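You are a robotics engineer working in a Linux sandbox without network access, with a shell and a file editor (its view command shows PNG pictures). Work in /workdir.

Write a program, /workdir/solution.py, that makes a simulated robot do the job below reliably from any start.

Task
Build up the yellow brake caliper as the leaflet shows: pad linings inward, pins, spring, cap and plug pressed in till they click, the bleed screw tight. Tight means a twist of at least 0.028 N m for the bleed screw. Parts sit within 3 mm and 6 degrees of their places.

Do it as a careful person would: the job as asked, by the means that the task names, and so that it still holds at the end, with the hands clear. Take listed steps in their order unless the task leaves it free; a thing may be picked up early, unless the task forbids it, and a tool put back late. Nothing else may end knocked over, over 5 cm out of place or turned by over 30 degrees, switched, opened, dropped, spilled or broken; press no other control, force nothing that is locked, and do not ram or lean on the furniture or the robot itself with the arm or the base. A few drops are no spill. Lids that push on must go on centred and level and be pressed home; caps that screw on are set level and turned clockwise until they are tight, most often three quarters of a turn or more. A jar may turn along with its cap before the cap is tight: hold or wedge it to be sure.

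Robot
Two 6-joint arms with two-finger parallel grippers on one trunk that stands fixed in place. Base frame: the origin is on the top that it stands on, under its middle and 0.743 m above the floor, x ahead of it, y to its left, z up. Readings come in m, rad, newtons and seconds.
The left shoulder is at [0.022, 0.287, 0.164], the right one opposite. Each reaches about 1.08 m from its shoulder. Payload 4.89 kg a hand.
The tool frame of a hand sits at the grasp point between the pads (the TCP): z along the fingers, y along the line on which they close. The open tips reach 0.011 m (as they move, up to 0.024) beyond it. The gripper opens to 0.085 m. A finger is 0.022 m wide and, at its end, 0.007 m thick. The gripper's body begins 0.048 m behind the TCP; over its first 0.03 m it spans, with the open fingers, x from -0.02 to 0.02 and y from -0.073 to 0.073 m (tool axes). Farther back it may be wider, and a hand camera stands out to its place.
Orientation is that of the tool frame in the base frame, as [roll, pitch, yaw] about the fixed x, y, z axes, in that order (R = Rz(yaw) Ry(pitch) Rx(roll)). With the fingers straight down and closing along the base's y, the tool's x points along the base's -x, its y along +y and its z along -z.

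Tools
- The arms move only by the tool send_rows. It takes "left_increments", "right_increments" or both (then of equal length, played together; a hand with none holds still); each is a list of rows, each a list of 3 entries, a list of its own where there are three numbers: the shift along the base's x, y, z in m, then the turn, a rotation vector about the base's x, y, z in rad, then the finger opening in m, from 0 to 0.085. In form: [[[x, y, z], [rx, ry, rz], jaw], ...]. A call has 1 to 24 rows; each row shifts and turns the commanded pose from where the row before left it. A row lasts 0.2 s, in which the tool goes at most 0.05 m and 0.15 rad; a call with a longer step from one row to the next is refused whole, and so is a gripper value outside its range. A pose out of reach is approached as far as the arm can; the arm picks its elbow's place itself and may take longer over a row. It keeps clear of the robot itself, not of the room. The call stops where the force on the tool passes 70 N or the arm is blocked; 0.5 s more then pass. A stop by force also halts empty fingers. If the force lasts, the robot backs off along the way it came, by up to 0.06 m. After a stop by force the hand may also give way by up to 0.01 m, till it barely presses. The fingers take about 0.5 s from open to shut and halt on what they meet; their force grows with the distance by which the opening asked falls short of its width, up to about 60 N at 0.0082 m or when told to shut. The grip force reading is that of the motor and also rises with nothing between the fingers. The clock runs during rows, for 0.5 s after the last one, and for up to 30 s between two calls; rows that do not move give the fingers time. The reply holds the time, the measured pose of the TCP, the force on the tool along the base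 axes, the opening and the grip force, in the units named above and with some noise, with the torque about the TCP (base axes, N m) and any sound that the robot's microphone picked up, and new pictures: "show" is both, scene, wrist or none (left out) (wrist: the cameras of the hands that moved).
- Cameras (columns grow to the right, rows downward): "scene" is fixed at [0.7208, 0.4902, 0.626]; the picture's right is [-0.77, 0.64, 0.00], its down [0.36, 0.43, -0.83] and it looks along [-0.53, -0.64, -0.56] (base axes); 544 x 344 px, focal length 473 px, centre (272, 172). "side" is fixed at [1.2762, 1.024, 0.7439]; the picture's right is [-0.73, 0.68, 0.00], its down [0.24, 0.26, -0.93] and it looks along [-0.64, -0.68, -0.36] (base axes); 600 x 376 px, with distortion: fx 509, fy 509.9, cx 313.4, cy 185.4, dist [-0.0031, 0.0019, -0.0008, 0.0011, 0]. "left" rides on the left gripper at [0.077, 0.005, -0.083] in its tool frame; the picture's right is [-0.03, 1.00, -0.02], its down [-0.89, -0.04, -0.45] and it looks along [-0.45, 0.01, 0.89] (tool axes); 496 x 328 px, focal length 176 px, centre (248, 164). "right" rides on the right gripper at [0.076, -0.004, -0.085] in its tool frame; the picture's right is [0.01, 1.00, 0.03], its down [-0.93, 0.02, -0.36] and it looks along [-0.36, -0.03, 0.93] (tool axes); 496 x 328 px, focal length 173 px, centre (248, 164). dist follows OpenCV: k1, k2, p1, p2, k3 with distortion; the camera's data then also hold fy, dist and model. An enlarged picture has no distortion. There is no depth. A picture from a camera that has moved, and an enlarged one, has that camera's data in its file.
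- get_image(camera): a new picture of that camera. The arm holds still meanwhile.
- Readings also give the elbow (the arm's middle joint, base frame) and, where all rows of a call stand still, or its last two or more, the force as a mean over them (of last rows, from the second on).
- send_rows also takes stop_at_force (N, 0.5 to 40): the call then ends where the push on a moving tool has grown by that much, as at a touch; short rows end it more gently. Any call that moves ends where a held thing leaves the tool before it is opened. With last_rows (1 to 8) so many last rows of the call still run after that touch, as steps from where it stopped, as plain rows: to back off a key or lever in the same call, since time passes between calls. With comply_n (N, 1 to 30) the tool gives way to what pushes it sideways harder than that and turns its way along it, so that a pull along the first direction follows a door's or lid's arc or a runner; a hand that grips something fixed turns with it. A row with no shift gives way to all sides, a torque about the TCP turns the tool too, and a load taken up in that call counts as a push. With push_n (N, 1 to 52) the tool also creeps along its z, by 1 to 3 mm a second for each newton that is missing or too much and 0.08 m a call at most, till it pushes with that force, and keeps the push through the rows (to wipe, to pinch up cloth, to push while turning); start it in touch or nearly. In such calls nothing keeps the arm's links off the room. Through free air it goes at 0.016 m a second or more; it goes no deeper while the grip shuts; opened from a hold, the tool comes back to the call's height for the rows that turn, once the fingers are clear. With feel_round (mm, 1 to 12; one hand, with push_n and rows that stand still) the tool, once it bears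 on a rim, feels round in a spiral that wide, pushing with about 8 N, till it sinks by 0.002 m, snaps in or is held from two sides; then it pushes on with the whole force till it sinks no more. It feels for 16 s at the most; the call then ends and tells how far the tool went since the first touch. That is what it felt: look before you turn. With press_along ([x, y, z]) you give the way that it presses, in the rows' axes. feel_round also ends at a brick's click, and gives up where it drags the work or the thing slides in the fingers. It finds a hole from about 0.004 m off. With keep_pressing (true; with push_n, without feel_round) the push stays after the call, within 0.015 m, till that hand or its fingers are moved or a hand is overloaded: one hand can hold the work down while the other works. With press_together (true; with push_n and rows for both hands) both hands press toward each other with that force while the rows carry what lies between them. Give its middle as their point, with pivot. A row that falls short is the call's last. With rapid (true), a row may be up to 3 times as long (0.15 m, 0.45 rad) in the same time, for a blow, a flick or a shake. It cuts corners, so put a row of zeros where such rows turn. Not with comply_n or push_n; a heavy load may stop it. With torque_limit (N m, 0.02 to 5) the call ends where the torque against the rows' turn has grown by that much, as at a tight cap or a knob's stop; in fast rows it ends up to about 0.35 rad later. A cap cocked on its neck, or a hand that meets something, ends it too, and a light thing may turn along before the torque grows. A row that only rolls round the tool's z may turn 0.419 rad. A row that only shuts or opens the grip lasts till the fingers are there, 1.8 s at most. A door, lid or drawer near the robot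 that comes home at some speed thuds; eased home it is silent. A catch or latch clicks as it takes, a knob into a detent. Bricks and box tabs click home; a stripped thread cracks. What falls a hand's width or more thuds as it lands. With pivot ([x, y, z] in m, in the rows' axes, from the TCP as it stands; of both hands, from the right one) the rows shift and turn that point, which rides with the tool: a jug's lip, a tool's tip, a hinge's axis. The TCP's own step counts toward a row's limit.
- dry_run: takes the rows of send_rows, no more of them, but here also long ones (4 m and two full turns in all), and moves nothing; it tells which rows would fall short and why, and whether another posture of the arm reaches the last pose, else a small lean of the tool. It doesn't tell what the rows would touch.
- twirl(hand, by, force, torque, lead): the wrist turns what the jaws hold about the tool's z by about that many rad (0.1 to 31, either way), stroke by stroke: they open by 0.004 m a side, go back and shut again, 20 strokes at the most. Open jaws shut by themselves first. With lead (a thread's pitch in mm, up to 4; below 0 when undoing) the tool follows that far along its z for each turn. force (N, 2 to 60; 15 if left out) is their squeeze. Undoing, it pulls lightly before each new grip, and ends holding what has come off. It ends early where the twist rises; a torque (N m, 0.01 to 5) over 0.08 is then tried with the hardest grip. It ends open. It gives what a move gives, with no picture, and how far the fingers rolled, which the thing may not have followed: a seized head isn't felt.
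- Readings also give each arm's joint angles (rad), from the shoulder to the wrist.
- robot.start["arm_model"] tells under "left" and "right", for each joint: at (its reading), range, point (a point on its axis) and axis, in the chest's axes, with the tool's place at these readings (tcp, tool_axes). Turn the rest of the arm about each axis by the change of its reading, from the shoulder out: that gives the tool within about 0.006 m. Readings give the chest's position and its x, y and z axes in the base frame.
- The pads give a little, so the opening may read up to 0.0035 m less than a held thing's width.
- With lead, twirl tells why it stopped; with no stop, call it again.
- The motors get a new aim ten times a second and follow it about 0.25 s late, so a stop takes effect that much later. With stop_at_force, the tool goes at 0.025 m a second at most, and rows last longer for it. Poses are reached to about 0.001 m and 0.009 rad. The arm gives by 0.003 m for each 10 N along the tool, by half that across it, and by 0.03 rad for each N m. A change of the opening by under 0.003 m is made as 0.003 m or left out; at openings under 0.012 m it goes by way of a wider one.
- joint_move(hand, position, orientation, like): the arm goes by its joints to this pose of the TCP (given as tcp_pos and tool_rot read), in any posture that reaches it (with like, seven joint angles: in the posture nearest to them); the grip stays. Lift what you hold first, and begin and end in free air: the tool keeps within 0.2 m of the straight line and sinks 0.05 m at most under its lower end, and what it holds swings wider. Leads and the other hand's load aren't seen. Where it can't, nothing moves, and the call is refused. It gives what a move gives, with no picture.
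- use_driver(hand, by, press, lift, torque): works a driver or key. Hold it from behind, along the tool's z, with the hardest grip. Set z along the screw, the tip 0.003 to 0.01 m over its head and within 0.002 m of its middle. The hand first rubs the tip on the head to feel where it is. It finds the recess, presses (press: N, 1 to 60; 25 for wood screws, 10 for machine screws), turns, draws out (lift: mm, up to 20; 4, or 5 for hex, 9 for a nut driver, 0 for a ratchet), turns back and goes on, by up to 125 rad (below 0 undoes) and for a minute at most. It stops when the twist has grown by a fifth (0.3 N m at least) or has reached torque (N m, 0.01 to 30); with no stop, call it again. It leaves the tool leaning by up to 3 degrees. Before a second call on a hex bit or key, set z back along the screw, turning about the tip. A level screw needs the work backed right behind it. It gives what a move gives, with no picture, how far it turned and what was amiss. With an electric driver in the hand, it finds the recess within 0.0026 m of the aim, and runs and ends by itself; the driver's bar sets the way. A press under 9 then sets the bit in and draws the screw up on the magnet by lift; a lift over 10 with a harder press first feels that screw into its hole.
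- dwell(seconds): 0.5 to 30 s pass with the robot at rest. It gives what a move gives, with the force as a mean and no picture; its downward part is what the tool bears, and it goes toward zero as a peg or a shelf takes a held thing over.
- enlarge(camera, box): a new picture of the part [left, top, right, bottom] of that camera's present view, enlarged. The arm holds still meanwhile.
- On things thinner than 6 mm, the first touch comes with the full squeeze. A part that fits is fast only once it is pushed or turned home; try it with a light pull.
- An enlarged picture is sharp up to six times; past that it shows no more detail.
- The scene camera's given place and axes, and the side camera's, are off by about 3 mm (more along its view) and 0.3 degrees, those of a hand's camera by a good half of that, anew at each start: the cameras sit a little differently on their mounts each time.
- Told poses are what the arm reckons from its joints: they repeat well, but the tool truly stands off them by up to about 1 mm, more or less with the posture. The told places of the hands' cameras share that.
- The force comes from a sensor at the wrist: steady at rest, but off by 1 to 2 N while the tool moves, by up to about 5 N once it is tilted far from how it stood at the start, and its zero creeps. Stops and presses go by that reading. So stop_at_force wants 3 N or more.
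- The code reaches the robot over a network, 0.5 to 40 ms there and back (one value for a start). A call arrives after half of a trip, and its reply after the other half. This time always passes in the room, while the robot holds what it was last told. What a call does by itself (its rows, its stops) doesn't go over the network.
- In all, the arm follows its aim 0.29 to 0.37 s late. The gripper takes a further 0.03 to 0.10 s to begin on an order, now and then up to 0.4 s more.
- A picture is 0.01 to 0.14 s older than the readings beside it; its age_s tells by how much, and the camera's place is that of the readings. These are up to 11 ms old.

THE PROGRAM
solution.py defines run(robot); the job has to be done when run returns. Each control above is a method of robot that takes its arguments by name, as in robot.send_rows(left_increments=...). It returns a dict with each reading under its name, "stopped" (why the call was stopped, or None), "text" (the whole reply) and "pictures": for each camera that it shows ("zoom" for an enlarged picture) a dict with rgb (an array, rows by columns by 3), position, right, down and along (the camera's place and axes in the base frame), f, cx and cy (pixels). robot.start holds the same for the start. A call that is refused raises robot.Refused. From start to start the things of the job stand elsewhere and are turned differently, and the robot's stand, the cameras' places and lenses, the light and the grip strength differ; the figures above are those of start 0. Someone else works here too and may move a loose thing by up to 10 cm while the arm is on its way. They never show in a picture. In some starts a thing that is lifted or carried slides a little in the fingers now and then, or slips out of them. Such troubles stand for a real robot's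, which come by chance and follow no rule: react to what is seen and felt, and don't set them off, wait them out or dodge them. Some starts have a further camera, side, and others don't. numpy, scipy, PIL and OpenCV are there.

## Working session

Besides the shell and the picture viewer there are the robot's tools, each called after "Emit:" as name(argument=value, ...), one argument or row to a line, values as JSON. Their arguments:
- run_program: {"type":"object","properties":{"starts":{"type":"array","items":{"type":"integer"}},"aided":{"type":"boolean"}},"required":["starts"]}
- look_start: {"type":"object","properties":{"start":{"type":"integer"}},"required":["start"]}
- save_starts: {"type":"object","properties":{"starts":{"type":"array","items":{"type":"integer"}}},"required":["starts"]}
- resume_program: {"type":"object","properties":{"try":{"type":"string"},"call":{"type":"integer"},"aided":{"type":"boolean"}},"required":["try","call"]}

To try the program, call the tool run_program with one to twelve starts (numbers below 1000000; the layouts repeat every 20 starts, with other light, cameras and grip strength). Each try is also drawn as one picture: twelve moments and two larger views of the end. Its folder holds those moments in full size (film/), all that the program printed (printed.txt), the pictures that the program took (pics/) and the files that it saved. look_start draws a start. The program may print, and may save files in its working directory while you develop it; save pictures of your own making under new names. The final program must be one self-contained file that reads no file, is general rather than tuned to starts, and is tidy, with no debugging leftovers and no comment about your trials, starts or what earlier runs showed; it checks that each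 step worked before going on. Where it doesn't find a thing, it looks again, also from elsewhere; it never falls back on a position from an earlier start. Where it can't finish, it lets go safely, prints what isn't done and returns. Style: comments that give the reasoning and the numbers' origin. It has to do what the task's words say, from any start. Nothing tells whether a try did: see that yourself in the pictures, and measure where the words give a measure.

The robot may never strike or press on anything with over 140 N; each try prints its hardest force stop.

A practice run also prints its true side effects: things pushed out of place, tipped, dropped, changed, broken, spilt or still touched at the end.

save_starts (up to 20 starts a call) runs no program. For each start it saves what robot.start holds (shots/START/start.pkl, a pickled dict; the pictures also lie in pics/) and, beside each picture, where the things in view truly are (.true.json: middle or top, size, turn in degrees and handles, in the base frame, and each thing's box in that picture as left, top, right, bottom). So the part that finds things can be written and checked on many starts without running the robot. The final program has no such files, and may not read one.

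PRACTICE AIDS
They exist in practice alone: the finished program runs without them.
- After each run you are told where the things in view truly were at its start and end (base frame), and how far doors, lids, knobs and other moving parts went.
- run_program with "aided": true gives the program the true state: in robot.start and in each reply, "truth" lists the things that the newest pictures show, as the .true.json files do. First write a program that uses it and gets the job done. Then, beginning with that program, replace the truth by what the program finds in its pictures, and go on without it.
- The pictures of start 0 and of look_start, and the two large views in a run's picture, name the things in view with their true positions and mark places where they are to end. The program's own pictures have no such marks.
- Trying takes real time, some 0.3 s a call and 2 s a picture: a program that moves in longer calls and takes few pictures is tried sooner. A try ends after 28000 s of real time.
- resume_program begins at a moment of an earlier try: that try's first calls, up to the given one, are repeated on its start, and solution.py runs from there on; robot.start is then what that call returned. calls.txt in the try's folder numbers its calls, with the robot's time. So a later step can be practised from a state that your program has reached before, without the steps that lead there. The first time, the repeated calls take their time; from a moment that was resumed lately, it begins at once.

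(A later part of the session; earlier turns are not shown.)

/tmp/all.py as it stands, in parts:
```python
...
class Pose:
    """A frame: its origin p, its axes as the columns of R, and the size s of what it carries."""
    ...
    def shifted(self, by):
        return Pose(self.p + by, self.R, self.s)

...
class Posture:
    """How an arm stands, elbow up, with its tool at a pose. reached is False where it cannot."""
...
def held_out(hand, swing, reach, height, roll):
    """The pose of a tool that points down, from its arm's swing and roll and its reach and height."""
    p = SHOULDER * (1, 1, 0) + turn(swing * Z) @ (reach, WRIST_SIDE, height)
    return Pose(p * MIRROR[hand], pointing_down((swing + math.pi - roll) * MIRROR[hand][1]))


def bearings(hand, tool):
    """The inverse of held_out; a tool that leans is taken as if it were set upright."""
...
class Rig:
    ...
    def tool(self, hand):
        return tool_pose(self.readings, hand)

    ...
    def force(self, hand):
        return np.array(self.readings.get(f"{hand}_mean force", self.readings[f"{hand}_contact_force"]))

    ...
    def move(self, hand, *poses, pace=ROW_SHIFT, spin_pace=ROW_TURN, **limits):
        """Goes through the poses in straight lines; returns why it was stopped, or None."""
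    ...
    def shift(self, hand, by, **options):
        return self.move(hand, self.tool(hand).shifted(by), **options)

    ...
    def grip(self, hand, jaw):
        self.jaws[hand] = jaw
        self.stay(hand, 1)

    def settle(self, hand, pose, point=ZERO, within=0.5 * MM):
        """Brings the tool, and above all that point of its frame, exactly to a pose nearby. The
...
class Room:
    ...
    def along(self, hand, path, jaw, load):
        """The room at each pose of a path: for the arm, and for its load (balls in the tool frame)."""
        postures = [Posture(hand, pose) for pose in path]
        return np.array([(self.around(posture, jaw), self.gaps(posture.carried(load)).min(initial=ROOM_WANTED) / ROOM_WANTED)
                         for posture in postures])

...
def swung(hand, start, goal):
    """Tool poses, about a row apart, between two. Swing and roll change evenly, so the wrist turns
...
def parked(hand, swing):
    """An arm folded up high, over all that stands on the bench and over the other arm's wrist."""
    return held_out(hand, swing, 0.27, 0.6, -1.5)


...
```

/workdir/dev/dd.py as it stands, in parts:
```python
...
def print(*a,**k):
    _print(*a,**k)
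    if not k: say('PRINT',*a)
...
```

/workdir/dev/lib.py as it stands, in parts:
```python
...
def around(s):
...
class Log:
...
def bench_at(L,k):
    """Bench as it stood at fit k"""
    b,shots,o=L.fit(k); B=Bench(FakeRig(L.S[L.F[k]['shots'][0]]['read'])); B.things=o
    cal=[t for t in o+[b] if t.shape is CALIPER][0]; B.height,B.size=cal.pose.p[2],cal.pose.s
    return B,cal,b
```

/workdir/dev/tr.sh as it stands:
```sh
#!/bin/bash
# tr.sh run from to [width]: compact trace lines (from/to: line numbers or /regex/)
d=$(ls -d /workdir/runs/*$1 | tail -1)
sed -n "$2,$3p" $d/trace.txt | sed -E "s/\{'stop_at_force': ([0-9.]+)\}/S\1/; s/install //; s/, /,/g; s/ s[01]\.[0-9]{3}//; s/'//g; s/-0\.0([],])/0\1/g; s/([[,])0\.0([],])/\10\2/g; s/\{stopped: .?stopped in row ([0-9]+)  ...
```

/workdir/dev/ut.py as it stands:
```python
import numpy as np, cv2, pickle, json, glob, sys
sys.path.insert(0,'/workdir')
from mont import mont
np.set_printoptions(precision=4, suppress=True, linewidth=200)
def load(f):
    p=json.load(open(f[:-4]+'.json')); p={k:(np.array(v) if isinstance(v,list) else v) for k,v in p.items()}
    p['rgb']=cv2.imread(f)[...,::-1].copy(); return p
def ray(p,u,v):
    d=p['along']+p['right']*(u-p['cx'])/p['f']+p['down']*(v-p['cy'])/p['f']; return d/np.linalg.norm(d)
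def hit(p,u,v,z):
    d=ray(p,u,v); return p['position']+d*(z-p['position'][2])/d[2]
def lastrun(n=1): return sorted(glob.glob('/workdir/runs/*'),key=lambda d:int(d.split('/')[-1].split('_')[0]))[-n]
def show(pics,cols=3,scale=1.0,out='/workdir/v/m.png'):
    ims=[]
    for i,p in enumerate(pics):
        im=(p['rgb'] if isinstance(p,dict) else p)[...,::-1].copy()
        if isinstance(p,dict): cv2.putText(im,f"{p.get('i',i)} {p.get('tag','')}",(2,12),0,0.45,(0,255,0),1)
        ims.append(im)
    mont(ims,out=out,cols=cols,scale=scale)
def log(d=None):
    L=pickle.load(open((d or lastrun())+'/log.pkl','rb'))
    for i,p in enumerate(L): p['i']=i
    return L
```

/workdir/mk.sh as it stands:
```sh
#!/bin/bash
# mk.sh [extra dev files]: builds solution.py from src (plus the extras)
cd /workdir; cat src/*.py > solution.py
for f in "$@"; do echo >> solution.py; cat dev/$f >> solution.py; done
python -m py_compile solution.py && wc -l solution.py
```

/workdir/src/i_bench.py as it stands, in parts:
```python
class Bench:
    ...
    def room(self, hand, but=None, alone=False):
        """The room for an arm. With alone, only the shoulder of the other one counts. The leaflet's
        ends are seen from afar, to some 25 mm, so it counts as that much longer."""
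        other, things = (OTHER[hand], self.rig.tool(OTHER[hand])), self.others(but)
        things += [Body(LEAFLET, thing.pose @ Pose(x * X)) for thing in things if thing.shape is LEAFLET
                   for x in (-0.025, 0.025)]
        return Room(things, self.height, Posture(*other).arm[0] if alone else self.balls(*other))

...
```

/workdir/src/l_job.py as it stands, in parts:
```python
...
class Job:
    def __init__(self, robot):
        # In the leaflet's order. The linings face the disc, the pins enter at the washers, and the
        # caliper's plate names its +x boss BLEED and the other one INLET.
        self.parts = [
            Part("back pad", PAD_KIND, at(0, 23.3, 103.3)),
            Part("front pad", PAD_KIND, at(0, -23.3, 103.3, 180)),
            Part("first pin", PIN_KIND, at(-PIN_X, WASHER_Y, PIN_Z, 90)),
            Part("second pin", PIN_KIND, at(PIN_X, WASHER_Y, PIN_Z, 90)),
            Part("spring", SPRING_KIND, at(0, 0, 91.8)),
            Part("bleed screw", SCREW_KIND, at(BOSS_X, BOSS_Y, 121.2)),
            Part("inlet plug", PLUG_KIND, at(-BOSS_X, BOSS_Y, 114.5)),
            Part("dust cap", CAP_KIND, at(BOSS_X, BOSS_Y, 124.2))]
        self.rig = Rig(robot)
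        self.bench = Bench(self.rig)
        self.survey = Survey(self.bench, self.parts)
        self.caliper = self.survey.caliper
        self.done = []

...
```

```bash
cd /workdir && dev/tr.sh 041_start104 1 200 130 | grep "fit#" | awk '{print $1,$2,$3,$4,$5,$6,$8,$9}' | awk '{k=$1" "$4; if (k!=last) printf "\n%s: ", k; last=k; if ($7>="m0.30") printf "%s %s%s %s %s | ", $2,$5,$6,$7,$8}' | sed -E 's/\.[0-9]([],])/\1/g' | cut -c1-900
```

```text
11.8 CALIPER: fit#0 [137,-44,0][0,0,93] m0.46 n6377 | fit#1 [137,-44,0][0,0,93] m0.46 n6375 | fit#2 [137,-44,0][0,0,-86] m0.43 n6190 | fit#3 [137,-44,0][0,0,-86] m0.43 n6188 | fit#4 [135,-42,-5][0,0,93] m0.58 n6368 | fit#5 [135,-42,-5][0,0,-86] m0.54 n6185 | fit#6 [135,-42,-5][0,0,93] m0.59 n6359 | 
11.8 LEAFLET: fit#7 [-215,48,-5][0,0,108] m0.62 n834 | fit#8 [-220,25,-4][0,0,111] m0.37 n851 | fit#9 [-215,53,-5][0,0,108] m0.61 n887 | fit#10 [-211,36,-5][0,0,109] m0.51 n830 | fit#11 [-215,49,-5][0,0,-71] m0.36 n1009 | fit#12 [-216,48,-5][0,0,108] m0.62 n838 | 
11.8 BLOCK: fit#17 [79,235,-5][0,0,97] m0.53 n2639 | fit#18 [80,236,-5][0,0,-82] m0.41 n2736 | fit#19 [79,235,-5][0,0,97] m0.54 n2641 | fit#20 [80,236,-5][0,0,-82] m0.41 n2736 | fit#21 [80,236,-5][0,0,-82] m0.42 n2735 | fit#22 [79,235,-5][0,0,97] m0.53 n2641 | 
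11.8 RACK: fit#35 [173,-266,-5][0,0,-98] m0.30 n3509 | fit#36 [173,-266,-5][0,0,81] m0.30 n3515 | 
38.0 RACK: 
53.0 RACK: 
```

```bash
cd /workdir && dev/tr.sh 041_start96 1 75 150 | grep -v "look_around" | awk '!/match_among/ || $8>="m0.38"' | head -48; grep "MEASURE dust\|PLAN dust" runs/041_start96/trace.txt | cut -c1-120 | head -12
```

```text
  11.4  fit#0 match_among CALIPER [492.4,-150.6,-5.4] [0,0,83.1] d[0.4,-2.0,-5.4] m0.44 n6651 [sc9,ri10,le11,si12]
  11.4  fit#1 match_among CALIPER [492.4,-150.6,-5.4] [0,0,-97.0] d[0.4,-2.1,-5.4] m0.41 n6525 [sc9,ri10,le11,si12]
  11.4  fit#2 match_among CALIPER [491.2,-150.3,-5.3] [0,0,83.4] d[3.0,2.0,-5.3] m0.43 n6640 [sc9,ri10,le11,si12]
  11.4  fit#3 match_among CALIPER [491.4,-150.2,-5.4] [0,0,82.2] d[3.1,-1.7,-5.4] m0.41 n6653 [sc9,ri10,le11,si12]
  11.4  fit#4 calibrated_fit CALIPER [490.1,-152.3,-8.0] [0,0,83.2] d[-2.4,-1.7,-2.7] m0.71 n6638 [sc9,ri10,le11,si12]
  11.4  fit#5 right_way_round CALIPER [490.1,-152.3,-8.0] [0,0,-96.8] d[0,0.0,0] m0.63 n6501 [sc9,ri10,le11,si12]
  11.4  fit#6 right_way_round CALIPER [490.1,-152.3,-8.0] [0,0,83.2] d[0,0,0] m0.71 n6637 [sc9,ri10,le11,si12]
  11.4  fit#7 match_among LEAFLET [215.3,-4.3,-10.4] [0,0,75.5] d[-0.6,1.6,-2.4] m0.82 n1659 [sc0,ri1,le2,le4,ri5,le6,ri7,sc8]
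  11.4  fit#8 match_among LEAFLET [215.6,-3.0,-9.1] [0,0,75.5] d[-0.3,-9.3,-1.1] m0.82 n1660 [sc0,ri1,le2,le4,ri5,le6,ri7,sc8]
  11.4  fit#9 match_among LEAFLET [215.9,-9.3,-6.6] [0,0,75.6] d[6.1,2.7,1.4] m0.78 n1733 [sc0,ri1,le2,le4,ri5,le6,ri7,sc8]
  11.4  fit#10 match_among LEAFLET [215.3,-4.3,-10.4] [0,0,75.5] d[-6.7,1.6,-2.4] m0.82 n1659 [sc0,ri1,le2,le4,ri5,le6,ri7,sc8]
  11.4  fit#11 right_way_round LEAFLET [215.0,-3.9,-9.2] [0,0,-104.5] d[-0.3,0.4,1.2] m0.55 n2136 [sc0,ri1,le2,le4,ri5,le6,ri7,sc8]
  11.4  fit#12 right_way_round LEAFLET [214.6,-4.3,-11.2] [0,0,75.5] d[-0.7,0,-0.8] m0.82 n1650 [sc0,ri1,le2,le4,ri5,le6,ri7,sc8]
  11.4  fit#13 match_among BLOCK [538.3,100.1,-8.1] [0,0,61.6] d[-1.7,0.6,-0.1] m0.71 n2378 [sc13,ri14,le15,si16]
  11.4  fit#14 match_among BLOCK [538.5,100.0,-8.1] [0,0,-118.3] d[-1.5,0.5,0] m0.56 n2387 [sc13,ri14,le15,si16]
  11.4  fit#15 match_among BLOCK [538.5,100.0,-8.1] [0,0,-118.3] d[-5.1,4.0,-0.1] m0.56 n2386 [sc13,ri14,le15,si16]
  11.4  fit#16 match_among BLOCK [538.2,100.1,-8.1] [0,0,61.6] d[1.8,0.6,-0.1] m0.71 n2377 [sc13,ri14,le15,si16]
  11.4  fit#17 right_way_round BLOCK [538.5,100.0,-8.0] [0,0,-118.3] d[0.3,-0.1,0.1] m0.55 n2387 [sc13,ri14,le15,si16]
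  11.4  fit#18 right_way_round BLOCK [538.3,100.1,-8.1] [0,0,61.6] d[0,0,0.1] m0.70 n2377 [sc13,ri14,le15,si16]
  11.4  fit#19 match_among RACK [429.2,-405.0,-8.3] [0,0,76.1] d[0,-0.2,-0.3] m0.64 n3023 [sc17,ri18,le19,si20]
  11.4  fit#20 match_among RACK [429.2,-405.0,-8.3] [0,0,-103.9] d[0,-0.2,-0.3] m0.64 n3023 [sc17,ri18,le19,si20]
  11.4  fit#21 match_among RACK [429.2,-405.0,-8.3] [0,0,76.1] d[-2.8,2.6,-0.3] m0.64 n3025 [sc17,ri18,le19,si20]
  11.4  fit#22 match_among RACK [429.2,-405.0,-8.3] [0,0,-103.9] d[-2.8,-0.2,-0.3] m0.64 n3023 [sc17,ri18,le19,si20]
  11.4  fit#23 right_way_round RACK [429.2,-405.0,-8.3] [0,0,-103.9] d[0,0,0] m0.64 n3022 [sc17,ri18,le19,si20]
  11.4  fit#24 right_way_round RACK [429.2,-405.0,-8.3] [0,0,76.1] d[0,0,0] m0.64 n3023 [sc17,ri18,le19,si20]
  11.4  fit#25 match_among PAD [457.7,-412.3,78.7] [-0.2,0,76.1] d[-0.1,-0.1,0.4] m0.68 n1732 [sc21,ri22,le23,si24]
  11.4  fit#26 match_among PAD [390.9,-395.8,78.4] [-0.1,0,75.8] d[0,-0.2,0.2] m0.60 n1717 [sc21,ri22,le23,si24]
  11.4  fit#27 match_among PAD [390.9,-395.8,78.5] [-0.1,0,75.8] d[-1.8,-5.0,0.2] m0.60 n1717 [sc21,ri22,le23,si24]
  11.4  fit#28 match_among PAD [457.7,-412.2,78.7] [-0.2,0,76.1] d[0.3,-4.9,0.5] m0.69 n1732 [sc21,ri22,le23,si24]
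  11.4  fit#29 match_among PAD [390.9,-395.8,78.3] [-0.1,0,75.8] d[0,-0.2,0.1] m0.60 n1692 [sc25,ri26,le27,si28]
  11.4  fit#30 match_among PAD [390.9,-395.8,78.4] [-0.1,0,75.8] d[-1.8,-5.0,0.1] m0.61 n1692 [sc25,ri26,le27,si28]
  11.4  fit#31 match_among PAD [390.9,-395.8,78.3] [-0.1,0,75.7] d[1.7,4.6,0.1] m0.59 n1776 [sc25,ri26,le27,si28]
  11.4 PLAN back pad left   lean 0 cost 0.22 short 0.000 [[0.97,0.91,0.09,-0.84],[0.75,0.68,0.11,-0.94]]
  11.4  way right [-0.28  0.29  0.5  -2.85] [ 0.12  0.27  0.6  -1.5 ] None
  11.4  way left [ 0.34  0.45  0.5  -2.85] [ 0.3   0.27  0.6  -1.5 ] room [1. 1.] top 0.60 n 11
  25.0 make_way fold l 11  [277.6,212.3,600.0] F [0.4,-0.3,0] gap 85.1 0.0 
  25.0  way right [-0.28  0.29  0.5  -2.85] [ 0.12  0.27  0.6  -1.5 ] None
  25.0  way right [-0.28  0.29  0.5  -2.85] [-0.28  0.27  0.6  -1.5 ] None
  25.0  way right [-0.28  0.29  0.5  -2.85] [-0.28  0.27  0.6  -1.5 ] None
  25.0  way right [-0.28  0.29  0.5  -2.85] [-0.28  0.27  0.6  -1.5 ] None
  25.0  way right [-0.28  0.29  0.5  -2.85] [-0.28  0.29  0.65 -2.85] None
  25.0  way right [-0.28  0.29  0.5  -2.85] [ 0.12  0.27  0.6  -1.5 ] None
  25.0  way left [ 0.3   0.27  0.6  -1.5 ] [ 0.3   0.27  0.6  -1.5 ] room [1. 1.] top 0.60 n 2
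  26.7 travel fold l 2  [279.0,212.0,600.0] F [0.1,0,0.1] gap 85.1 0.0 
  26.7  way right [-0.28  0.29  0.5  -2.85] [ 0.12  0.27  0.6  -1.5 ] None
  26.7 PRINT back pad: the right arm has no free way to [ 0.312 -0.255  0.6  ]
  26.7 PLAN back pad left   lean 0 cost 0.22 short 0.000 [[0.97,0.91,0.09,2.3],[0.75,0.68,0.11,2.2]]
  26.7  way right [-0.28  0.29  0.5  -2.85] [ 0.12  0.27  0.6  -1.5 ] None
 568.7 PLAN dust cap left   lean 0 cost 0.00 short 0.000 [[0.36, 0.58, 0.04, -1.48], [0.71, 0.63, 0.14, -1.5]]
 605.7 MEASURE dust cap  [0.2 0.4 1.1] 1.1
 627.5 MEASURE dust cap  [0.4 0.2 1.3] 2.2
 627.5 PLAN dust cap left begun  lean 2 cost 0.00 short 0.000 [[0.71, 0.63, 0.14, 0.06], [0.71, 0.63, 0.14, 0.07]]
 656.9 MEASURE dust cap  [0.3 0.6 1.7] 1.7
 680.2 MEASURE dust cap  [0.4 0.7 1.7] 2.4
 680.2 PLAN dust cap left begun  lean 2 cost 0.00 short 0.000 [[0.71, 0.63, 0.14, 0.07], [0.71, 0.63, 0.14, 0.07]]
 702.8 MEASURE dust cap  [0.3 0.6 1.7] 2.0
 725.5 MEASURE dust cap  [0.4 0.8 1.8] 2.3
 725.5 PLAN dust cap left begun  lean 2 cost 0.00 short 0.000 [[0.71, 0.63, 0.14, 0.07], [0.71, 0.63, 0.14, 0.07]]
 750.0 MEASURE dust cap  [0.3 0.6 1.8] 2.1
 773.6 MEASURE dust cap  [0.4 0.8 1.8] 2.7
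```

```bash
cd /workdir && cat src/h_room.py src/d_arm.py; n=$(grep -n -m1 "PLAN dust" runs/041_start96/trace.txt | cut -d: -f1); dev/tr.sh 041_start96 $n $((n+125)) 130 | grep -v "fit#\| way " | sed -n 4,64p | cut -c1-110
```

```text
# ---------------------------------------------------------------------------------------------
# Getting about: room for the arms, and ways through it
# ---------------------------------------------------------------------------------------------

ROOM_WANTED = 0.02       # round the arms, and round the fingers while they travel
ROOM_AT_WORK = 1.5 * MM  # round the fingers at a part or a seat


class Room:
    """The free space between things, the bench top, the mast and the other arm's balls."""

    def __init__(self, things, bench, balls):
        self.tree = cKDTree(np.vstack([9 * Z] + [thing.pose.out(points) for thing in things
                                                 for points in (thing.shape.skin, thing.shape.corners)]))
        self.bench, self.balls = bench, np.vstack([MAST, balls])

    def gaps(self, balls):
        to_things = self.tree.query(balls[:, :3], distance_upper_bound=0.12)[0]
        return np.minimum(np.minimum(to_things, balls[:, 2] - self.bench) - balls[:, 3],
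                          gaps_between(balls, self.balls))

    def around(self, posture, jaw, at_fingers=ROOM_WANTED):
        """1 if the arm has all the room wanted, 0 if it touches."""
        if not posture.reached:
            return -9.0
        balls = hand_balls(round(jaw, 3))
        wanted = np.interp(balls[:, 2], [-0.09, -0.02], [ROOM_WANTED, at_fingers])
        shoulder, upper_arm, *rest = posture.arm
        hand = posture.carried(balls)
        hand_gaps = np.minimum(self.gaps(hand), gaps_between(hand, np.vstack([shoulder, upper_arm])))
        return min(1.0, (hand_gaps / wanted).min(), self.gaps(np.vstack([upper_arm, *rest])).min() / ROOM_WANTED)

    def for_jaws(self, tool, wide, shut):
        """The same for the pads as they shut, by their exact shape."""
        near = self.tree.data[[0] + self.tree.query_ball_point(tool.p, 0.04)]
        return min(1.0, jaws_sweep(wide, shut).clearance(tool.into(near)) / ROOM_AT_WORK)

    def along(self, hand, path, jaw, load):
        """The room at each pose of a path: for the arm, and for its load (balls in the tool frame)."""
        postures = [Posture(hand, pose) for pose in path]
        return np.array([(self.around(posture, jaw), self.gaps(posture.carried(load)).min(initial=ROOM_WANTED) / ROOM_WANTED)
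                         for posture in postures])

    def way(self, hand, start, goal, jaw, load, reaches):
        """The poses on the way from one to another that has the most room for the least detour: up,
        across and down, if need be by a bow out to the front. Only close to an end that is tight
        itself may it be tight. Returns None if there is no such way that the arm also reaches."""
        at_ends = self.along(hand, [start, goal], jaw, load)
        best_worth, best = -math.inf, None
        for bow, rise in sorted(itertools.product((0, 0.08, 0.2), (0, 0.04, 0.1, 0.16, 0.24, 0.32, 0.42)), key=sum):
            if at_ends[1, 0] < -0.2 or best_worth > at_ends.min(0).mean() + 1 - bow - rise:
                break
            level = min(start.p[2], goal.p[2]) + rise
            first, last = (pose.shifted(max(0, level - pose.p[2]) * Z) for pose in (start, goal))
            corners = [first, first.shifted(bow * X), last.shifted(bow * X), last]
            across = [pose for a, b in zip(corners, corners[1:]) for pose in swung(hand, a, b)] or [last]
            up, down = swung(hand, start, first), swung(hand, last, goal)
            path = up + across + down
            room = self.along(hand, path, jaw, load)
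            apart = np.array([[norm((pose.p - end.p)[:2]) + 0.05 * norm(pose.R - end.R) for end in (start, goal)] for pose in path])
            needed = (at_ends - 0.2 + apart[..., None] / 0.1).min(1).clip(None, 0.2)
            worth = room.min(0).mean() + room[len(up):len(up + across)].min() - bow - rise
            if worth > best_worth and np.all(room > needed) and reaches(hand, path):
                best_worth, best = worth, path + [goal]
        return best


def swung(hand, start, goal):
    """Tool poses, about a row apart, between two. Swing and roll change evenly, so the wrist turns
    the way round that its joint allows."""
    first, last = bearings(hand, start), bearings(hand, goal)
    leans = [turn_between(np.eye(3), held_out(hand, *at).R.T @ pose.R) for at, pose in ((first, start), (last, goal))]
    swing, _, _, roll = last - first
    count = math.ceil(max(1.2 * norm(goal.p - start.p) / ROW_SHIFT,
                          (abs(swing - roll) + norm(leans[1] - leans[0])) / ROW_TURN) - 1e-3)
    return [held_out(hand, *(first + t * (last - first))) @ Pose(ZERO, turn((1 - t) * leans[0] + t * leans[1]))
            for t in np.linspace(0, 1, count + 1)[1:]]


def parked(hand, swing):
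    """An arm folded up high, over all that stands on the bench and over the other arm's wrist."""
    return held_out(hand, swing, 0.27, 0.6, -1.5)


# ---------------------------------------------------------------------------------------------
# The arms as strings of balls. Lengths are from the robot's arm model, girths from pictures with
# some 15 mm added; the left arm is the mirror image of the right one.
# ---------------------------------------------------------------------------------------------

SHOULDER = np.array([0.06, -0.42, 0.164])
FOOT_HALF = 0.1  # of the square plate under it
UPPER_ARM, FOREARM, WRIST_SIDE, WRIST_LINK, TOOL_LENGTH = 0.425, 0.392, 0.134, 0.1, 0.242
MIRROR = {"right": np.array([1, 1, 1]), "left": np.array([1, -1, 1])}
# Swing, lift, elbow and roll, each a little short of its stop.
LOWEST, HIGHEST = np.array([-2.9, -1.6, 0.15, -2.98]), np.array([2.9, 1.9, 2.77, 2.98])


def string(start, end, radius):
    """Balls (x, y, z, radius) that overlap along a line."""
    count = 2 + int(norm(np.subtract(end, start)) / (0.6 * radius))
    return np.column_stack([np.linspace(start, end, count), np.full(count, radius)])


# The mast between the arms, as the robot's own guard has it: foot, leaning pole and head.
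MAST = np.vstack([string(0.02 * Z, 0.04 * Z, 0.05), string(0.08 * Z, (-0.17, 0, 0.8), 0.039),
                  [(-0.12, 0, 0.85, 0.11)]])


@functools.lru_cache(maxsize=None)
def hand_balls(gap):
    """In the tool frame: the camera with its bracket and the gripper's body, then the fingers."""
    half, tip = gap / MM / 2, finger_reach(gap) / MM
    body = [(85, 0, -97, 28), (55, 0, -120, 20), (-20, 0, -115, 20), (0, 0, -100, 38)]
    finger = [(0, 30, -75, 28), (0, 46 + half / 5, -55, 20), (0, half + 22, tip - 60, 18),
              (0, half + 12, tip - 40, 14), (0, half + 7, tip - 25, 10)]
    finger += [(x * side, half + y, tip - z, radius) for side in (-1, 1)
               for x, y, z, radius in ((4, 7, 12, 7), (6, 3.3, 4, 3.5))]
    return MM * np.array(body + finger + [(x, -y, z, radius) for x, y, z, radius in finger])


class Posture:
    """How an arm stands, elbow up, with its tool at a pose. reached is False where it cannot."""

    def __init__(self, hand, tool):
        self.hand, self.tool = hand, tool
        mirror = MIRROR[hand]
        across, along = tool.R[:, 0] * mirror, tool.R[:, 2] * mirror
        wrist = tool.p * mirror - TOOL_LENGTH * along - SHOULDER
        spread = math.hypot(wrist[0], wrist[1])
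        self.swing = math.atan2(wrist[1], wrist[0]) - math.asin(min(1, WRIST_SIDE / (spread + 1e-9)))
        ahead = np.array([math.cos(self.swing), math.sin(self.swing), 0])
        aside = np.array([-ahead[1], ahead[0], 0])
        link = unit(np.cross(along, aside))
        self.roll = math.atan2(np.cross(across, link) @ along, -link @ across)
        far = wrist - WRIST_LINK * link - WRIST_SIDE * aside
        bend = (far @ far - UPPER_ARM ** 2 - FOREARM ** 2) / (2 * UPPER_ARM * FOREARM)
        self.bend = bend = math.acos(min(1, max(-1, bend)))
        lift = math.atan2(far @ ahead, far[2]) - math.atan2(
            FOREARM * math.sin(bend), UPPER_ARM + FOREARM * math.cos(bend))
        angles = np.array([self.swing, lift, bend, self.roll])
        self.reached = (spread > WRIST_SIDE + 0.02 and abs(along @ aside) < 0.95
                        and bool(np.all((angles > LOWEST) & (angles < HIGHEST))))
        up = math.sin(lift) * ahead + math.cos(lift) * Z
        self.limbs = [[(-0.13 * Z, ZERO, 0.07), (-0.124 * Z, -0.124 * Z, 0.097)],
                      [(0.138 * aside - 0.017 * up, 0.138 * aside + 0.43 * up, 0.075)],
                      [(UPPER_ARM * up + 0.02 * aside, far, 0.056), (far, far + WRIST_SIDE * aside, 0.05)],
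                      [(wrist - 0.115 * link, wrist, 0.05), (wrist - 0.015 * along, wrist + 0.11 * along, 0.045)]]

    def arm(self):
        """Four groups of balls: foot and shoulder, upper arm, forearm, wrist."""
        return [(np.vstack([string(*limb) for limb in group]) + (*SHOULDER, 0)) * (*MIRROR[self.hand], 1)
                for group in self.limbs]

    def carried(self, balls):
        """Balls given in the tool frame, in the base frame."""
        return np.column_stack([self.tool.out(balls[:, :3]), balls[:, 3]])


def held_out(hand, swing, reach, height, roll):
    """The pose of a tool that points down, from its arm's swing and roll and its reach and height."""
    p = SHOULDER * (1, 1, 0) + turn(swing * Z) @ (reach, WRIST_SIDE, height)
    return Pose(p * MIRROR[hand], pointing_down((swing + math.pi - roll) * MIRROR[hand][1]))


def bearings(hand, tool):
    """The inverse of held_out; a tool that leans is taken as if it were set upright."""
    x, y, _ = tool.p * MIRROR[hand] - SHOULDER
    reach = math.sqrt(max(x * x + y * y - WRIST_SIDE ** 2, 1e-4))
    swing = math.atan2(y, x) - math.atan2(WRIST_SIDE, reach)
    yaw = math.atan2(tool.R[1, 0] + tool.R[0, 1], tool.R[0, 0] - tool.R[1, 1])
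    roll = Posture(hand, tool).roll
    return np.array([swing, reach, tool.p[2], roll + wrap(swing + math.pi - yaw * MIRROR[hand][1] - roll)])


def gaps_between(balls, others):
    """For each ball, the free distance to the nearest of the others."""
    return (cdist(balls[:, :3], others[:, :3]) - others[:, 3]).min(1) - balls[:, 3]


 576.7 attempt take l 1 S7.0 [555.2,90.2,41.8] F [-0.1,0.5,-0.3] gap 22.4 0.0 
 577.6 take settle l 1  [554.9,90.2,42.6] F [-0.2,0.3,-0.1] gap 22.4 0.1 
 578.7 take grip l 1  [554.9,90.2,42.9] F [-0.7,0.2,0.6] gap 10.9 15.3 
 580.3 carry_in lift l 5  [554.9,90.0,78.0] F [-0.2,0.4,-0.5] gap 10.9 15.4 
 582.9 carry_in travel l 9  [450.4,-92.7,183.7] F [-0.3,-0.1,0.4] gap 10.9 15.1 
 584.2 attempt carry_in l 1 S7.0 [450.6,-92.5,167.7] F [-0.2,0.3,-0.2] gap 10.9 15.3 
 586.5 attempt carry_in l 1 S7.0 [450.4,-92.5,151.1] F [-0.4,0.3,-0.4] gap 13.1 22.8 
 587.4 carry_in settle l 1  [451.9,-92.8,151.0] F [-0.4,-0.2,-0.3] gap 13.1 22.9 
 588.3 carry_in settle l 1  [451.5,-91.9,151.0] F [-0.5,0.1,0] gap 13.1 22.7 
 589.1 carry_in settle l 1  [450.7,-92.6,151.2] F [0.2,0.5,0] gap 13.1 22.8 
 590.2 slide tare l 2  [450.7,-92.6,151.2] F [0.3,0.3,0.1] gap 13.1 22.2 
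 591.8 carry_in slide l 4 S7.0 [450.6,-92.6,139.1] F [-0.1,-0.3,0.3] gap 13.1 22.9 {STOP4}
 592.7 attempt press l 1  [450.7,-92.6,139.0] F [-0.3,0.1,4.3] gap 13.1 22.8 
 593.5 attempt press l 1  [450.9,-92.8,138.9] F [-1.4,1.0,11.0] gap 13.1 22.8 
 594.4 attempt press l 1  [451.2,-93.4,139.0] F [-2.6,2.2,15.7] gap 13.1 22.4 
 595.3 attempt press l 1  [451.2,-93.3,139.0] F [-2.5,2.0,21.7] gap 13.1 22.5 
 596.1 attempt press l 1  [451.0,-93.4,138.9] F [-1.5,3.2,25.9] gap 13.1 22.4 
 597.0 attempt press l 1  [451.1,-93.2,138.9] F [-2.8,1.5,32.3] gap 13.1 22.8 
 597.9 attempt press l 1  [451.0,-93.2,138.7] F [-1.4,3.7,35.7] gap 13.1 22.7 
 598.8 attempt press l 1  [451.1,-93.1,137.4] F [-1.9,3.4,37.4] gap 13.1 23.9 
 599.6 attempt press l 1  [450.7,-93.2,135.2] F [-0.6,1.2,37.6] gap 13.1 23.9 
 600.5 attempt press l 1  [450.9,-92.9,132.5] F [-0.8,1.2,37.8] gap 13.1 23.8 
 601.4 press ease l 1  [450.3,-92.5,132.1] F [3.4,-2.0,14.5] gap 13.1 23.1 
 602.2 press ease l 1  [450.4,-92.4,132.2] F [2.9,-3.6,6.3] gap 13.1 23.2 
 603.1 press ease l 1  [450.5,-92.4,132.2] F [1.7,-2.1,2.7] gap 13.1 22.4 
 604.2 let_go grip l 1  [449.2,-92.2,131.5] F [0.3,-0.4,0.5] gap 22.4 0.0 {heard: snap}
 605.7 attempt let_go l 4  [449.4,-92.1,181.1] F [-0.2,0.4,-0.1] gap 22.4 0.0 
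 605.7 MEASURE dust cap  [0.2 0.4 1.1] 1.1
 607.2 is_seated thumb_home l 1  [450.9,-92.6,202.1] F [-0.1,0.5,-0.3] gap 0.0 23.7 
 609.9 is_seated thumb_home l 2 S7.0 [451.0,-92.9,151.8] F [0,0.2,0.4] gap 0.0 23.9 
 611.0 thumb_home tare l 2  [451.0,-92.8,151.8] F [-0.2,0.2,0.3] gap 0.0 23.5 
 611.9 thumb_home press l 1  [450.8,-92.8,148.7] F [0,0.5,0] gap 0.0 24.1 
 612.7 thumb_home press l 1  [450.7,-92.9,148.1] F [0,0.6,3.5] gap 0.0 22.8 
 613.6 thumb_home press l 1  [450.8,-93.0,148.0] F [-2.0,1.6,8.6] gap 0.0 23.3 
 614.5 thumb_home press l 1  [450.8,-93.0,147.9] F [-2.9,2.7,13.3] gap 0.0 23.2 
 615.4 thumb_home press l 1  [450.7,-92.9,147.8] F [-2.1,1.5,19.2] gap 0.0 23.1 
 616.2 thumb_home press l 1  [450.7,-92.9,147.8] F [-2.8,1.9,23.5] gap 0.0 23.0 
 617.1 thumb_home press l 1  [450.6,-92.9,147.7] F [-2.2,4.5,30.5] gap 0.0 23.2 
 618.0 thumb_home press l 1  [450.7,-92.9,147.6] F [-4.6,4.1,34.7] gap 0.0 22.5 
 618.8 thumb_home press l 1  [450.5,-92.9,147.6] F [-2.5,4.2,41.2] gap 0.0 22.7 
 619.7 thumb_home press l 1  [450.9,-92.8,147.7] F [-4.6,3.5,45.2] gap 0.0 23.4 
 620.6 thumb_home press l 1  [450.8,-92.8,147.7] F [-2.2,3.2,49.4] gap 0.0 23.0 
 621.5 thumb_home press l 1  [450.8,-92.8,147.7] F [-2.9,4.3,55.8] gap 0.0 23.3 
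 622.3 press ease l 1  [450.6,-92.5,148.0] F [5.9,-5.3,20.4] gap 0.0 22.6 
 623.2 press ease l 1  [450.7,-92.6,148.2] F [2.5,-4.5,8.1] gap 0.0 23.4 
 624.1 press ease l 1  [450.6,-92.4,148.2] F [0.6,-1.9,4.4] gap 0.0 23.2 
 624.9 is_seated thumb_home l 1  [450.0,-91.9,150.0] F [-0.2,0.1,0.2] gap 0.0 24.2 
 626.4 is_seated thumb_home l 4  [450.0,-91.7,200.4] F [-0.2,0.4,-0.1] gap 0.0 23.3 
 627.5 thumb_home grip l 1  [450.0,-91.7,200.4] F [-0.2,0.2,-0.3] gap 22.7 0.0 
 627.5 MEASURE dust cap  [0.4 0.2 1.3] 2.2
 627.5 PLAN dust cap left begun  lean 2 cost 0.00 short 0.000 [[0.71,0.63,0.14,0.06],[0.71,0.63,0.14,0.07]]
 632.5 take travel l 13  [452.1,-90.3,188.4] F [-0.2,-0.1,-0.3] gap 22.7 0.1 
 633.6 take settle l 2  [452.1,-91.6,163.2] F [-0.6,0.1,-0.3] gap 22.7 0.1 
 635.2 attempt take l 1 S7.0 [450.6,-91.7,139.0] F [-0.1,0.4,0.4] gap 22.7 0.1 
 636.1 take settle l 1  [451.4,-92.6,138.0] F [-0.2,-0.2,0.2] gap 22.7 0.0 
 637.0 take settle l 1  [451.4,-92.6,138.9] F [-0.3,-0.1,0.1] gap 22.7 0.1 
 637.9 take settle l 1  [451.5,-91.0,138.9] F [-0.2,0.1,0.3] gap 22.7 0.1 
 638.7 take settle l 1  [450.7,-91.6,138.0] F [0.2,0.2,0.1] gap 22.7 0.1 
 639.6 take settle l 1  [451.3,-92.4,138.6] F [-0.2,0.3,-0.5] gap 22.7 0.1 
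 640.7 take grip l 1  [451.4,-92.3,138.6] F [-0.1,0.1,-0.2] gap 13.1 24.1 
 641.7 slide tare l 2  [451.4,-92.3,138.6] F [-0.1,-0.1,-0.2] gap 13.1 24.2 
```

```bash
cd /workdir && grep "heard" runs/041_start96/trace.txt | cut -c1-150; echo; for d in runs/036_start* runs/040_start* runs/041_start*; do awk -v d=${d#runs/} '/PLAN/{p=$3" "$4} /heard/&&p=="dust cap"{match(prev,/F \[[^]]*\]/); a=substr(prev,RSTART,RLENGTH); match($0,/F \[[^]]*\]/); printf "%s %s %s prev %s now %s ",d,$2,$3,a,substr($0,RSTART,RLENGTH)} /MEASURE dust/{m=$0} {prev=$0} END{sub(/.*cap/,"",m); print m}' $d/trace.txt; done; grep -l "let_go grip.*snap" runs/0*/trace.txt
```

```text
 231.7 attempt press l 1  [536.9, -182.6, 109.4] F [10.2, -0.4, -0.1] gap 9.1 32.9 {'heard': 'snap'}
 261.2 carry_in slide l 17 {'stop_at_force': 13.0} [545.4, -135.9, 108.6] F [7.7, 0.3, -0.9] gap 9.1 33.0 {'heard': 'snap'}
 296.9 attempt press l 1  [489.4, -153.2, 126.2] F [-2.3, 2.3, 8.3] gap 17.6 32.8 {'heard': 'snap'}
 564.0 attempt press l 1  [437.4, -202.5, 126.6] F [-2.9, 2.3, 28.6] gap 12.8 30.2 {'heard': 'snap'}
 604.2 let_go grip l 1  [449.2, -92.2, 131.5] F [0.3, -0.4, 0.5] gap 22.4 0.0 {'heard': 'snap'}

036_start70 thumb_home press prev F [0.0, -4.1, 38.9] now F [-1.0, -6.6, 44.9]  fast [-0.4  0.2  0.4] 2.7
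036_start73 attempt press prev F [-2.0, 1.9, 20.3] now F [-3.8, 4.2, 26.9]  fast [-0.4 -0.3  0.5] 1.6
036_start75 attempt press prev F [-1.8, 2.1, 23.4] now F [-2.1, 2.5, 23.8]  fast [0.  0.2 0.5] 0.7
036_start76 attempt press prev F [-3.4, 2.0, 22.1] now F [-2.6, 3.6, 23.9]  fast [0.2 0.1 0.4] 1.4
036_start77 attempt press prev F [-2.6, 1.8, 35.2] now F [-2.8, 2.0, 35.8]  fast [0.  0.1 0.4] 1.2
036_start78 attempt press prev F [-3.7, 3.4, 46.9] now F [-5.0, 4.9, 49.5]  fast [0.1 0.4 0.7] 1.4
036_start79 attempt press prev F [0.1, -0.1, 7.5] now F [-1.1, 1.7, 12.6]  fast [-0.3 -0.4  1.1] 1.5
036_start80 attempt press prev F [-2.7, -6.0, 31.3] now F [-3.1, -5.5, 36.7]  fast [-0.3  0.2  0.4] 1.5
036_start90 thumb_home press prev F [-2.8, -6.3, 44.8] now F [-1.6, -6.6, 48.5]  fast [-0.5  0.3  0.4] 1.6
036_start93 attempt press prev F [-2.0, 4.4, 16.0] now F [-2.9, 3.1, 18.9]  fast [-0.2 -0.1  0.5] 1.1
040_start81 attempt press prev F [-3.6, -1.4, 13.0] now F [-5.4, -3.0, 16.2]  fast [-0.1  0.2  0.4] 1.2
040_start82 attempt press prev F [-3.6, 4.9, 42.4] now F [-3.5, 4.6, 44.7]  fast [0.1 0.1 0.4] 0.3
040_start83 thumb_home press prev F [-1.8, 3.1, 28.3] now F [-1.3, 4.7, 33.0]  fast [-0.4 -0.2  0.4] 1.7
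040_start84 attempt press prev F [-3.8, -4.6, 31.8] now F [-2.8, -4.5, 37.3]  fast [-0.1  0.1  0.4] 0.9
040_start85 carry_in slide prev F [1.0, 0.1, 0.5] now F [-1.1, -0.5, 6.0]  fast [-0.   0.3  0.4] 0.4
040_start86 attempt press prev F [-1.8, 4.3, 17.9] now F [-1.0, 5.5, 22.7]  fast [-0.5 -0.5  0.9] 2.4

040_start88 attempt press prev F [-2.7, 2.5, 37.8] now F [-4.2, 4.6, 43.5]  fast [0.2 0.2 0.3] 0.6
040_start89 attempt press prev F [-1.9, 2.0, 31.8] now F [-2.8, 2.4, 32.9]  fast [0.  0.3 0.4] 1.4
040_start91 attempt press prev F [-1.3, 0.8, 14.6] now F [-4.2, 3.7, 19.7]  fast [0.1 0.2 0.4] 0.9

040_start94 attempt press prev F [-1.8, -2.7, 11.2] now F [-3.3, -3.5, 14.4]  fast [-0.1  0.3  0.5] 2.3
041_start100 thumb_home press prev F [-0.5, -4.5, 38.2] now F [-1.1, -6.2, 43.3]  fast [-0.3  0.2  0.4] 1.4
041_start101 thumb_home press prev F [-1.3, -1.1, 33.7] now F [-3.2, -1.1, 39.1]  fast [-0.2  0.2  0.5] 1.5
041_start102 carry_in slide prev F [-0.4, 0.4, 0.2] now F [-0.5, -0.5, -1.7]  fast [0.1 0.2 0.3] 0.7
041_start103 attempt press prev F [-4.1, 3.6, 25.3] now F [-2.3, 5.3, 28.8]  fast [-0.3 -0.2  0.3] 1.4

041_start87 thumb_home press prev F [-1.7, -1.1, 22.3] now F [-4.1, -2.6, 25.7]  fast [-0.1  0.2  0.6] 1.2
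041_start92 attempt press prev F [-2.1, -1.5, 7.9] now F [-3.1, -2.7, 11.2]  fast [-0.2  0.1  0.2] 1.5
041_start95 attempt press prev F [-2.1, 1.5, 25.3] now F [-2.0, -0.2, 25.1]  fast [0.1 0.2 0.5] 0.9
041_start96 let_go grip prev F [1.7, -2.1, 2.7] now F [0.3, -0.4, 0.5]   [0.3 0.7 1.7] 2.2
041_start97 attempt press prev F [-3.1, 3.2, 16.8] now F [-4.4, 3.8, 21.4]  fast [0.1 0.4 0.4] 0.8
041_start98 attempt press prev F [0.2, -0.4, 14.9] now F [-1.7, 1.6, 19.9]  fast [-0.1  0.2  0.4] 0.9
041_start99 attempt press prev F [-1.7, 0.1, 19.4] now F [-0.5, 4.4, 25.9]  fast [-0.2 -0.1  0.5] 0.5
runs/041_start96/trace.txt
```

```bash
cd /workdir && grep -n " 60[3-7]\.\| 62[4-8]\." runs/041_start96/calls.txt | cut -c1-100 | head -20; cat > dev/exp1.py <<'EOF'
def run(robot):
    rig=Rig.__new__(Rig); rig.robot,rig.readings,rig.clicks=robot,robot.start,0; rig.jaws={'left':0.0227,'right':0.08}; rig.tares={'left':ZERO}
    h='left'
    def rep(t): print(t,(rig.tool(h).p*1000).round(1),rig.force(h),round(rig.gap(h)*1000,1),rig.readings.get('heard'),rig.readings['stopped'] and rig.readings['stopped'][:70])
    def truth():
        r=robot.get_image(camera='left'); print([(t['name'],t['centre']) for t in r.get('truth',[]) if t['name'] in('dust cap','bleed screw')])
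    truth()
    t=rig.tool(h); goal=Pose(np.array([0.4506,-0.0926,0.139]),t.R)
    rig.move(h,goal.shifted(0.02*Z)); rig.move(h,goal,stop_at_force=7); rig.settle(h,goal); rig.grip(h,0.0068); rep('grip')
    for i in range(5): rig.shift(h,0.002*Z); rep('pull')
    truth()
EOF
./mk.sh exp1.py
```

```text
496:496 603.1 s send_rows
497:497 604.2 s send_rows
498:498 605.7 s send_rows
499:499 605.7 s enlarge
500:500 605.8 s enlarge
501:501 605.8 s enlarge
502:502 607.2 s send_rows
519:519 624.1 s send_rows
520:520 624.9 s send_rows
521:521 626.4 s send_rows
522:522 627.5 s send_rows
523:523 627.5 s enlarge
524:524 627.6 s enlarge
525:525 627.6 s enlarge
2192 solution.py
```

Emit:
resume_program(
  try="041_start96",
  call=522,
  aided=true,
)

```text
start 96: the program ran to its end; ended at 636 s after 10 calls; force stops 0; side effects: bc dust is still touched; picture: runs/042_start96/film.png
truly, at the start (base frame, m): caliper pad middle [0.461, -0.414, 0.044], turned 76.0 degrees; caliper pad middle [0.394, -0.397, 0.044], turned 76.0 degrees; pad pin middle [0.508, 0.031, 0.026], turned 62.0 degrees; pad pin middle [0.531, 0.074, 0.026], turned 62.0 degrees; pad spring middle [0.293, -0.36, 0.007], turned 102.0 degrees; bleed screw middle [0.51, 0.142, 0.018], turned -51.0 degrees; dust cap middle [0.555, 0.09, 0.021], turned 157.0 degrees; inlet plug middle [0.534, 0.185, 0.015], turned 0.0 degrees; small parts block middle [0.537, 0.099, 0.01], turned 62.0 degrees; pad rack middle [0.428, -0.406, 0.008], turned 76.0 degrees; leaflet middle [0.217, -0.005, 0.129], turned 75.0 degrees
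truly, at the end (base frame, m): caliper pad middle [0.47, -0.151, 0.064], turned 83.0 degrees; caliper pad middle [0.508, -0.156, 0.064], turned -97.0 degrees; pad pin middle [0.498, -0.13, 0.092], turned 83.0 degrees; pad pin middle [0.492, -0.177, 0.092], turned 83.0 degrees; pad spring middle [0.489, -0.153, 0.102], turned 83.0 degrees; bleed screw middle [0.451, -0.093, 0.103], turned -86.0 degrees; dust cap middle [0.45, -0.093, 0.117], turned 129.0 degrees; inlet plug middle [0.437, -0.202, 0.1], turned -38.0 degrees; leaflet middle [0.217, -0.005, 0.129], turned 75.0 degrees; small parts block middle [0.537, 0.099, 0.01], turned 62.0 degrees; pad rack middle [0.428, -0.406, 0.008], turned 76.0 degrees
[('bleed screw', [0.451, -0.093, 0.103]), ('dust cap', [0.45, -0.093, 0.117])]
grip [450.6 -92.4 139.4] [-0.35  0.13  0.49] 13.1 None None
pull [450.6 -92.4 139.4] [ 0.2 -0.5 -4.9] 13.1 None None
pull [450.6 -92.4 139.4] [  1.   -1.1 -11.6] 13.1 None None
pull [450.6 -92.4 139.5] [  1.2  -1.3 -17.6] 13.1 None None
pull [450.6 -92.4 139.5] [  1.3  -1.  -24.1] 13.1 None None
pull [450.6 -92.4 139.5] [  1.9  -1.9 -29.8] 13.1 None None
[('bleed screw', [0.451, -0.093, 0.103]), ('dust cap', [0.45, -0.093, 0.117])]
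```

```bash
cd /workdir/dev && cat > t34.py <<'EOF'
from lib import *
L=Log('041_start96'); B,cal,b=bench_at(L,31)
h='right'; room=B.room(h); st=B.rig.tool(h); print(bearings(h,st))
load=np.zeros((0,4))
for goal in (parked(h,0.12),parked(h,-0.28),st.shifted(0.15*Z)):
    path=[st]+swung(h,st,goal); print(room.along(h,path,0.085,load)[:,0].round(2))
for reach in (0.22,0.25,0.29,0.33,0.37):
    print(reach,[[round(float(room.around(Posture(h,held_out(h,-0.28,reach,z,roll)),0.085)),1) for roll in (-1.5,-2.2,-2.85)] for z in (0.42,0.5,0.62)])
EOF
python t34.py; cd ..; dev/tr.sh 041_start96 75 200 150 | awk '/neither/{f=1} f' | grep -v "fit#" | head -12; grep -c DRY runs/041_start96/trace.txt; dev/tr.sh 041_start104 1 200 130 | grep "RACK" | awk '{printf "%s %s %s%s %s | ", $1,$2,$5,$6,$8}' | sed -E 's/\.[0-9]([],])/\1/g; s/,-5\]\[0,0//g; s/fit//g'
```

```text
[-0.2798  0.2872  0.5001 -2.8473]
[-0.45 -0.27 -0.05  0.19  0.43  0.68  0.95  1.  ]
[-0.45 -0.46 -0.47 -0.48 -0.49 -0.5  -0.51 -0.52 -0.53 -0.54 -0.55]
[-0.45 -0.49 -0.53 -0.56 -0.59 -0.61]
0.22 [[-0.2, -0.2, -0.2], [-0.3, -0.3, -0.3], [-0.5, -0.5, -0.5]]
0.25 [[-0.2, -0.2, -0.2], [-0.4, -0.4, -0.4], [-0.6, -0.6, -0.6]]
0.29 [[-0.4, -0.4, -0.4], [-0.5, -0.5, -0.5], [-0.6, -0.6, -0.6]]
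0.33 [[-0.5, -0.5, -0.5], [-0.5, -0.5, -0.5], [-0.6, -0.6, -0.6]]
0.37 [[-0.6, -0.6, -0.6], [-0.6, -0.6, -0.6], [-0.6, -0.6, -0.6]]
  45.6 PRINT back pad: neither hand has room to take it
0
11.8 #23 [141,-252,-6][0,0,171] m0.18 | 11.8 #24 [141,-252,-6][0,0,-8] m0.18 | 11.8 #25 [143,-266,-14] m0.12 | 11.8 #26 [134,-269,-20] m0.12 | 11.8 #27 [8,187,-4][0,0,-82] m0.11 | 11.8 #28 [-9,185,97] m0.10 | 11.8 #29 [12,182,103] m0.07 | 11.8 #30 [10,172,93] m0.08 | 11.8 #31 [143,199,-7][0,0,97] m0.12 | 11.8 #32 [154,188,-4][0,0,-82] m0.12 | 11.8 #33 [183,186,-4][0,0,-90] m0.07 | 11.8 #34 [181,188,-4][0,0,90] m0.07 | 11.8 #35 [173,-266,-98] m0.30 | 11.8 #36 [173,-266,81] m0.30 | 11.8 #37 [177,-265,76] m0.16 | 11.8 #38 [177,-265,-103] m0.16 | 11.8 #39 [150,-253,-98] m0.27 | 11.8 #40 [150,-253,81] m0.27 | 11.8 #41 [150,-253,-98] m0.27 | 11.8 #42 [150,-253,81] m0.27 | 38.0 #43 [155,-265,171] m0.18 | 38.0 #44 [155,-265,-8] m0.18 | 38.0 #45 [149,-264,-178] m0.12 | 38.0 #46 [148,-269,-16] m0.15 | 38.0 #47 [-9,185,-82] m0.13 | 38.0 #48 [-13,195,104] m0.05 | 38.0 #49 [-9,185,97] m0.13 | 38.0 #50 [-7,183,-4][0,0,-71] m0.05 | 38.0 #51 [178,199,-3][0,0,96] m0.08 | 38.0 #52 [179,199,-4][0,0,-82] m0.08 | 38.0 #53 [177,187,-4][0,0,-89] m0.07 | 38.0 #54 [183,186,-4][0,0,90] m0.06 | 38.0 #55 [165,-267,-8] m0.14 | 38.0 #56 [170,-264,179] m0.10 | 38.0 #57 [166,-259,-1][0,0,171] m0.15 | 38.0 #58 [165,-264,-4][0,0,165] m0.10 | 38.0 #59 [149,-252,-6][0,0,-98] m0.27 | 38.0 #60 [149,-252,-6][0,0,81] m0.27 | 38.0 #61 [150,-253,-95] m0.19 | 38.0 #62 [149,-253,84] m0.18 | 53.0 #63 [140,-256,-4][0,0,171] m0.17 | 53.0 #64 [140,-256,-4][0,0,-8] m0.17 | 53.0 #65 [141,-263,1] m0.13 | 53.0 #66 [146,-263,-4][0,0,-178] m0.12 | 53.0 #67 [3,177,98] m0.08 | 53.0 #68 [-1,178,-4][0,0,106] m0.04 | 53.0 #69 [3,177,-81] m0.09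 | 53.0 #70 [-4,177,-4][0,0,-79] m0.05 | 53.0 #71 [159,-259,171] m0.16 | 53.0 #72 [159,-263,165] m0.12 | 53.0 #73 [158,-263,-6][0,0,-179] m0.12 | 53.0 #74 [159,-259,-8] m0.16 | 53.0 #75 [184,202,-4][0,0,97] m0.07 | 53.0 #76 [184,199,-4][0,0,-82] m0.08 | 53.0 #77 [184,185,-4][0,0,88] m0.06 | 53.0 #78 [185,198,-88] m0.05 | 53.0 #79 [95,149,-4][0,0,-116] m0.07 | 53.0 #80 [80,154,63] m0.06 | 53.0 #81 [84,150,70] m0.06 | 53.0 #82 [104,155,-111] m0.05 | 
```

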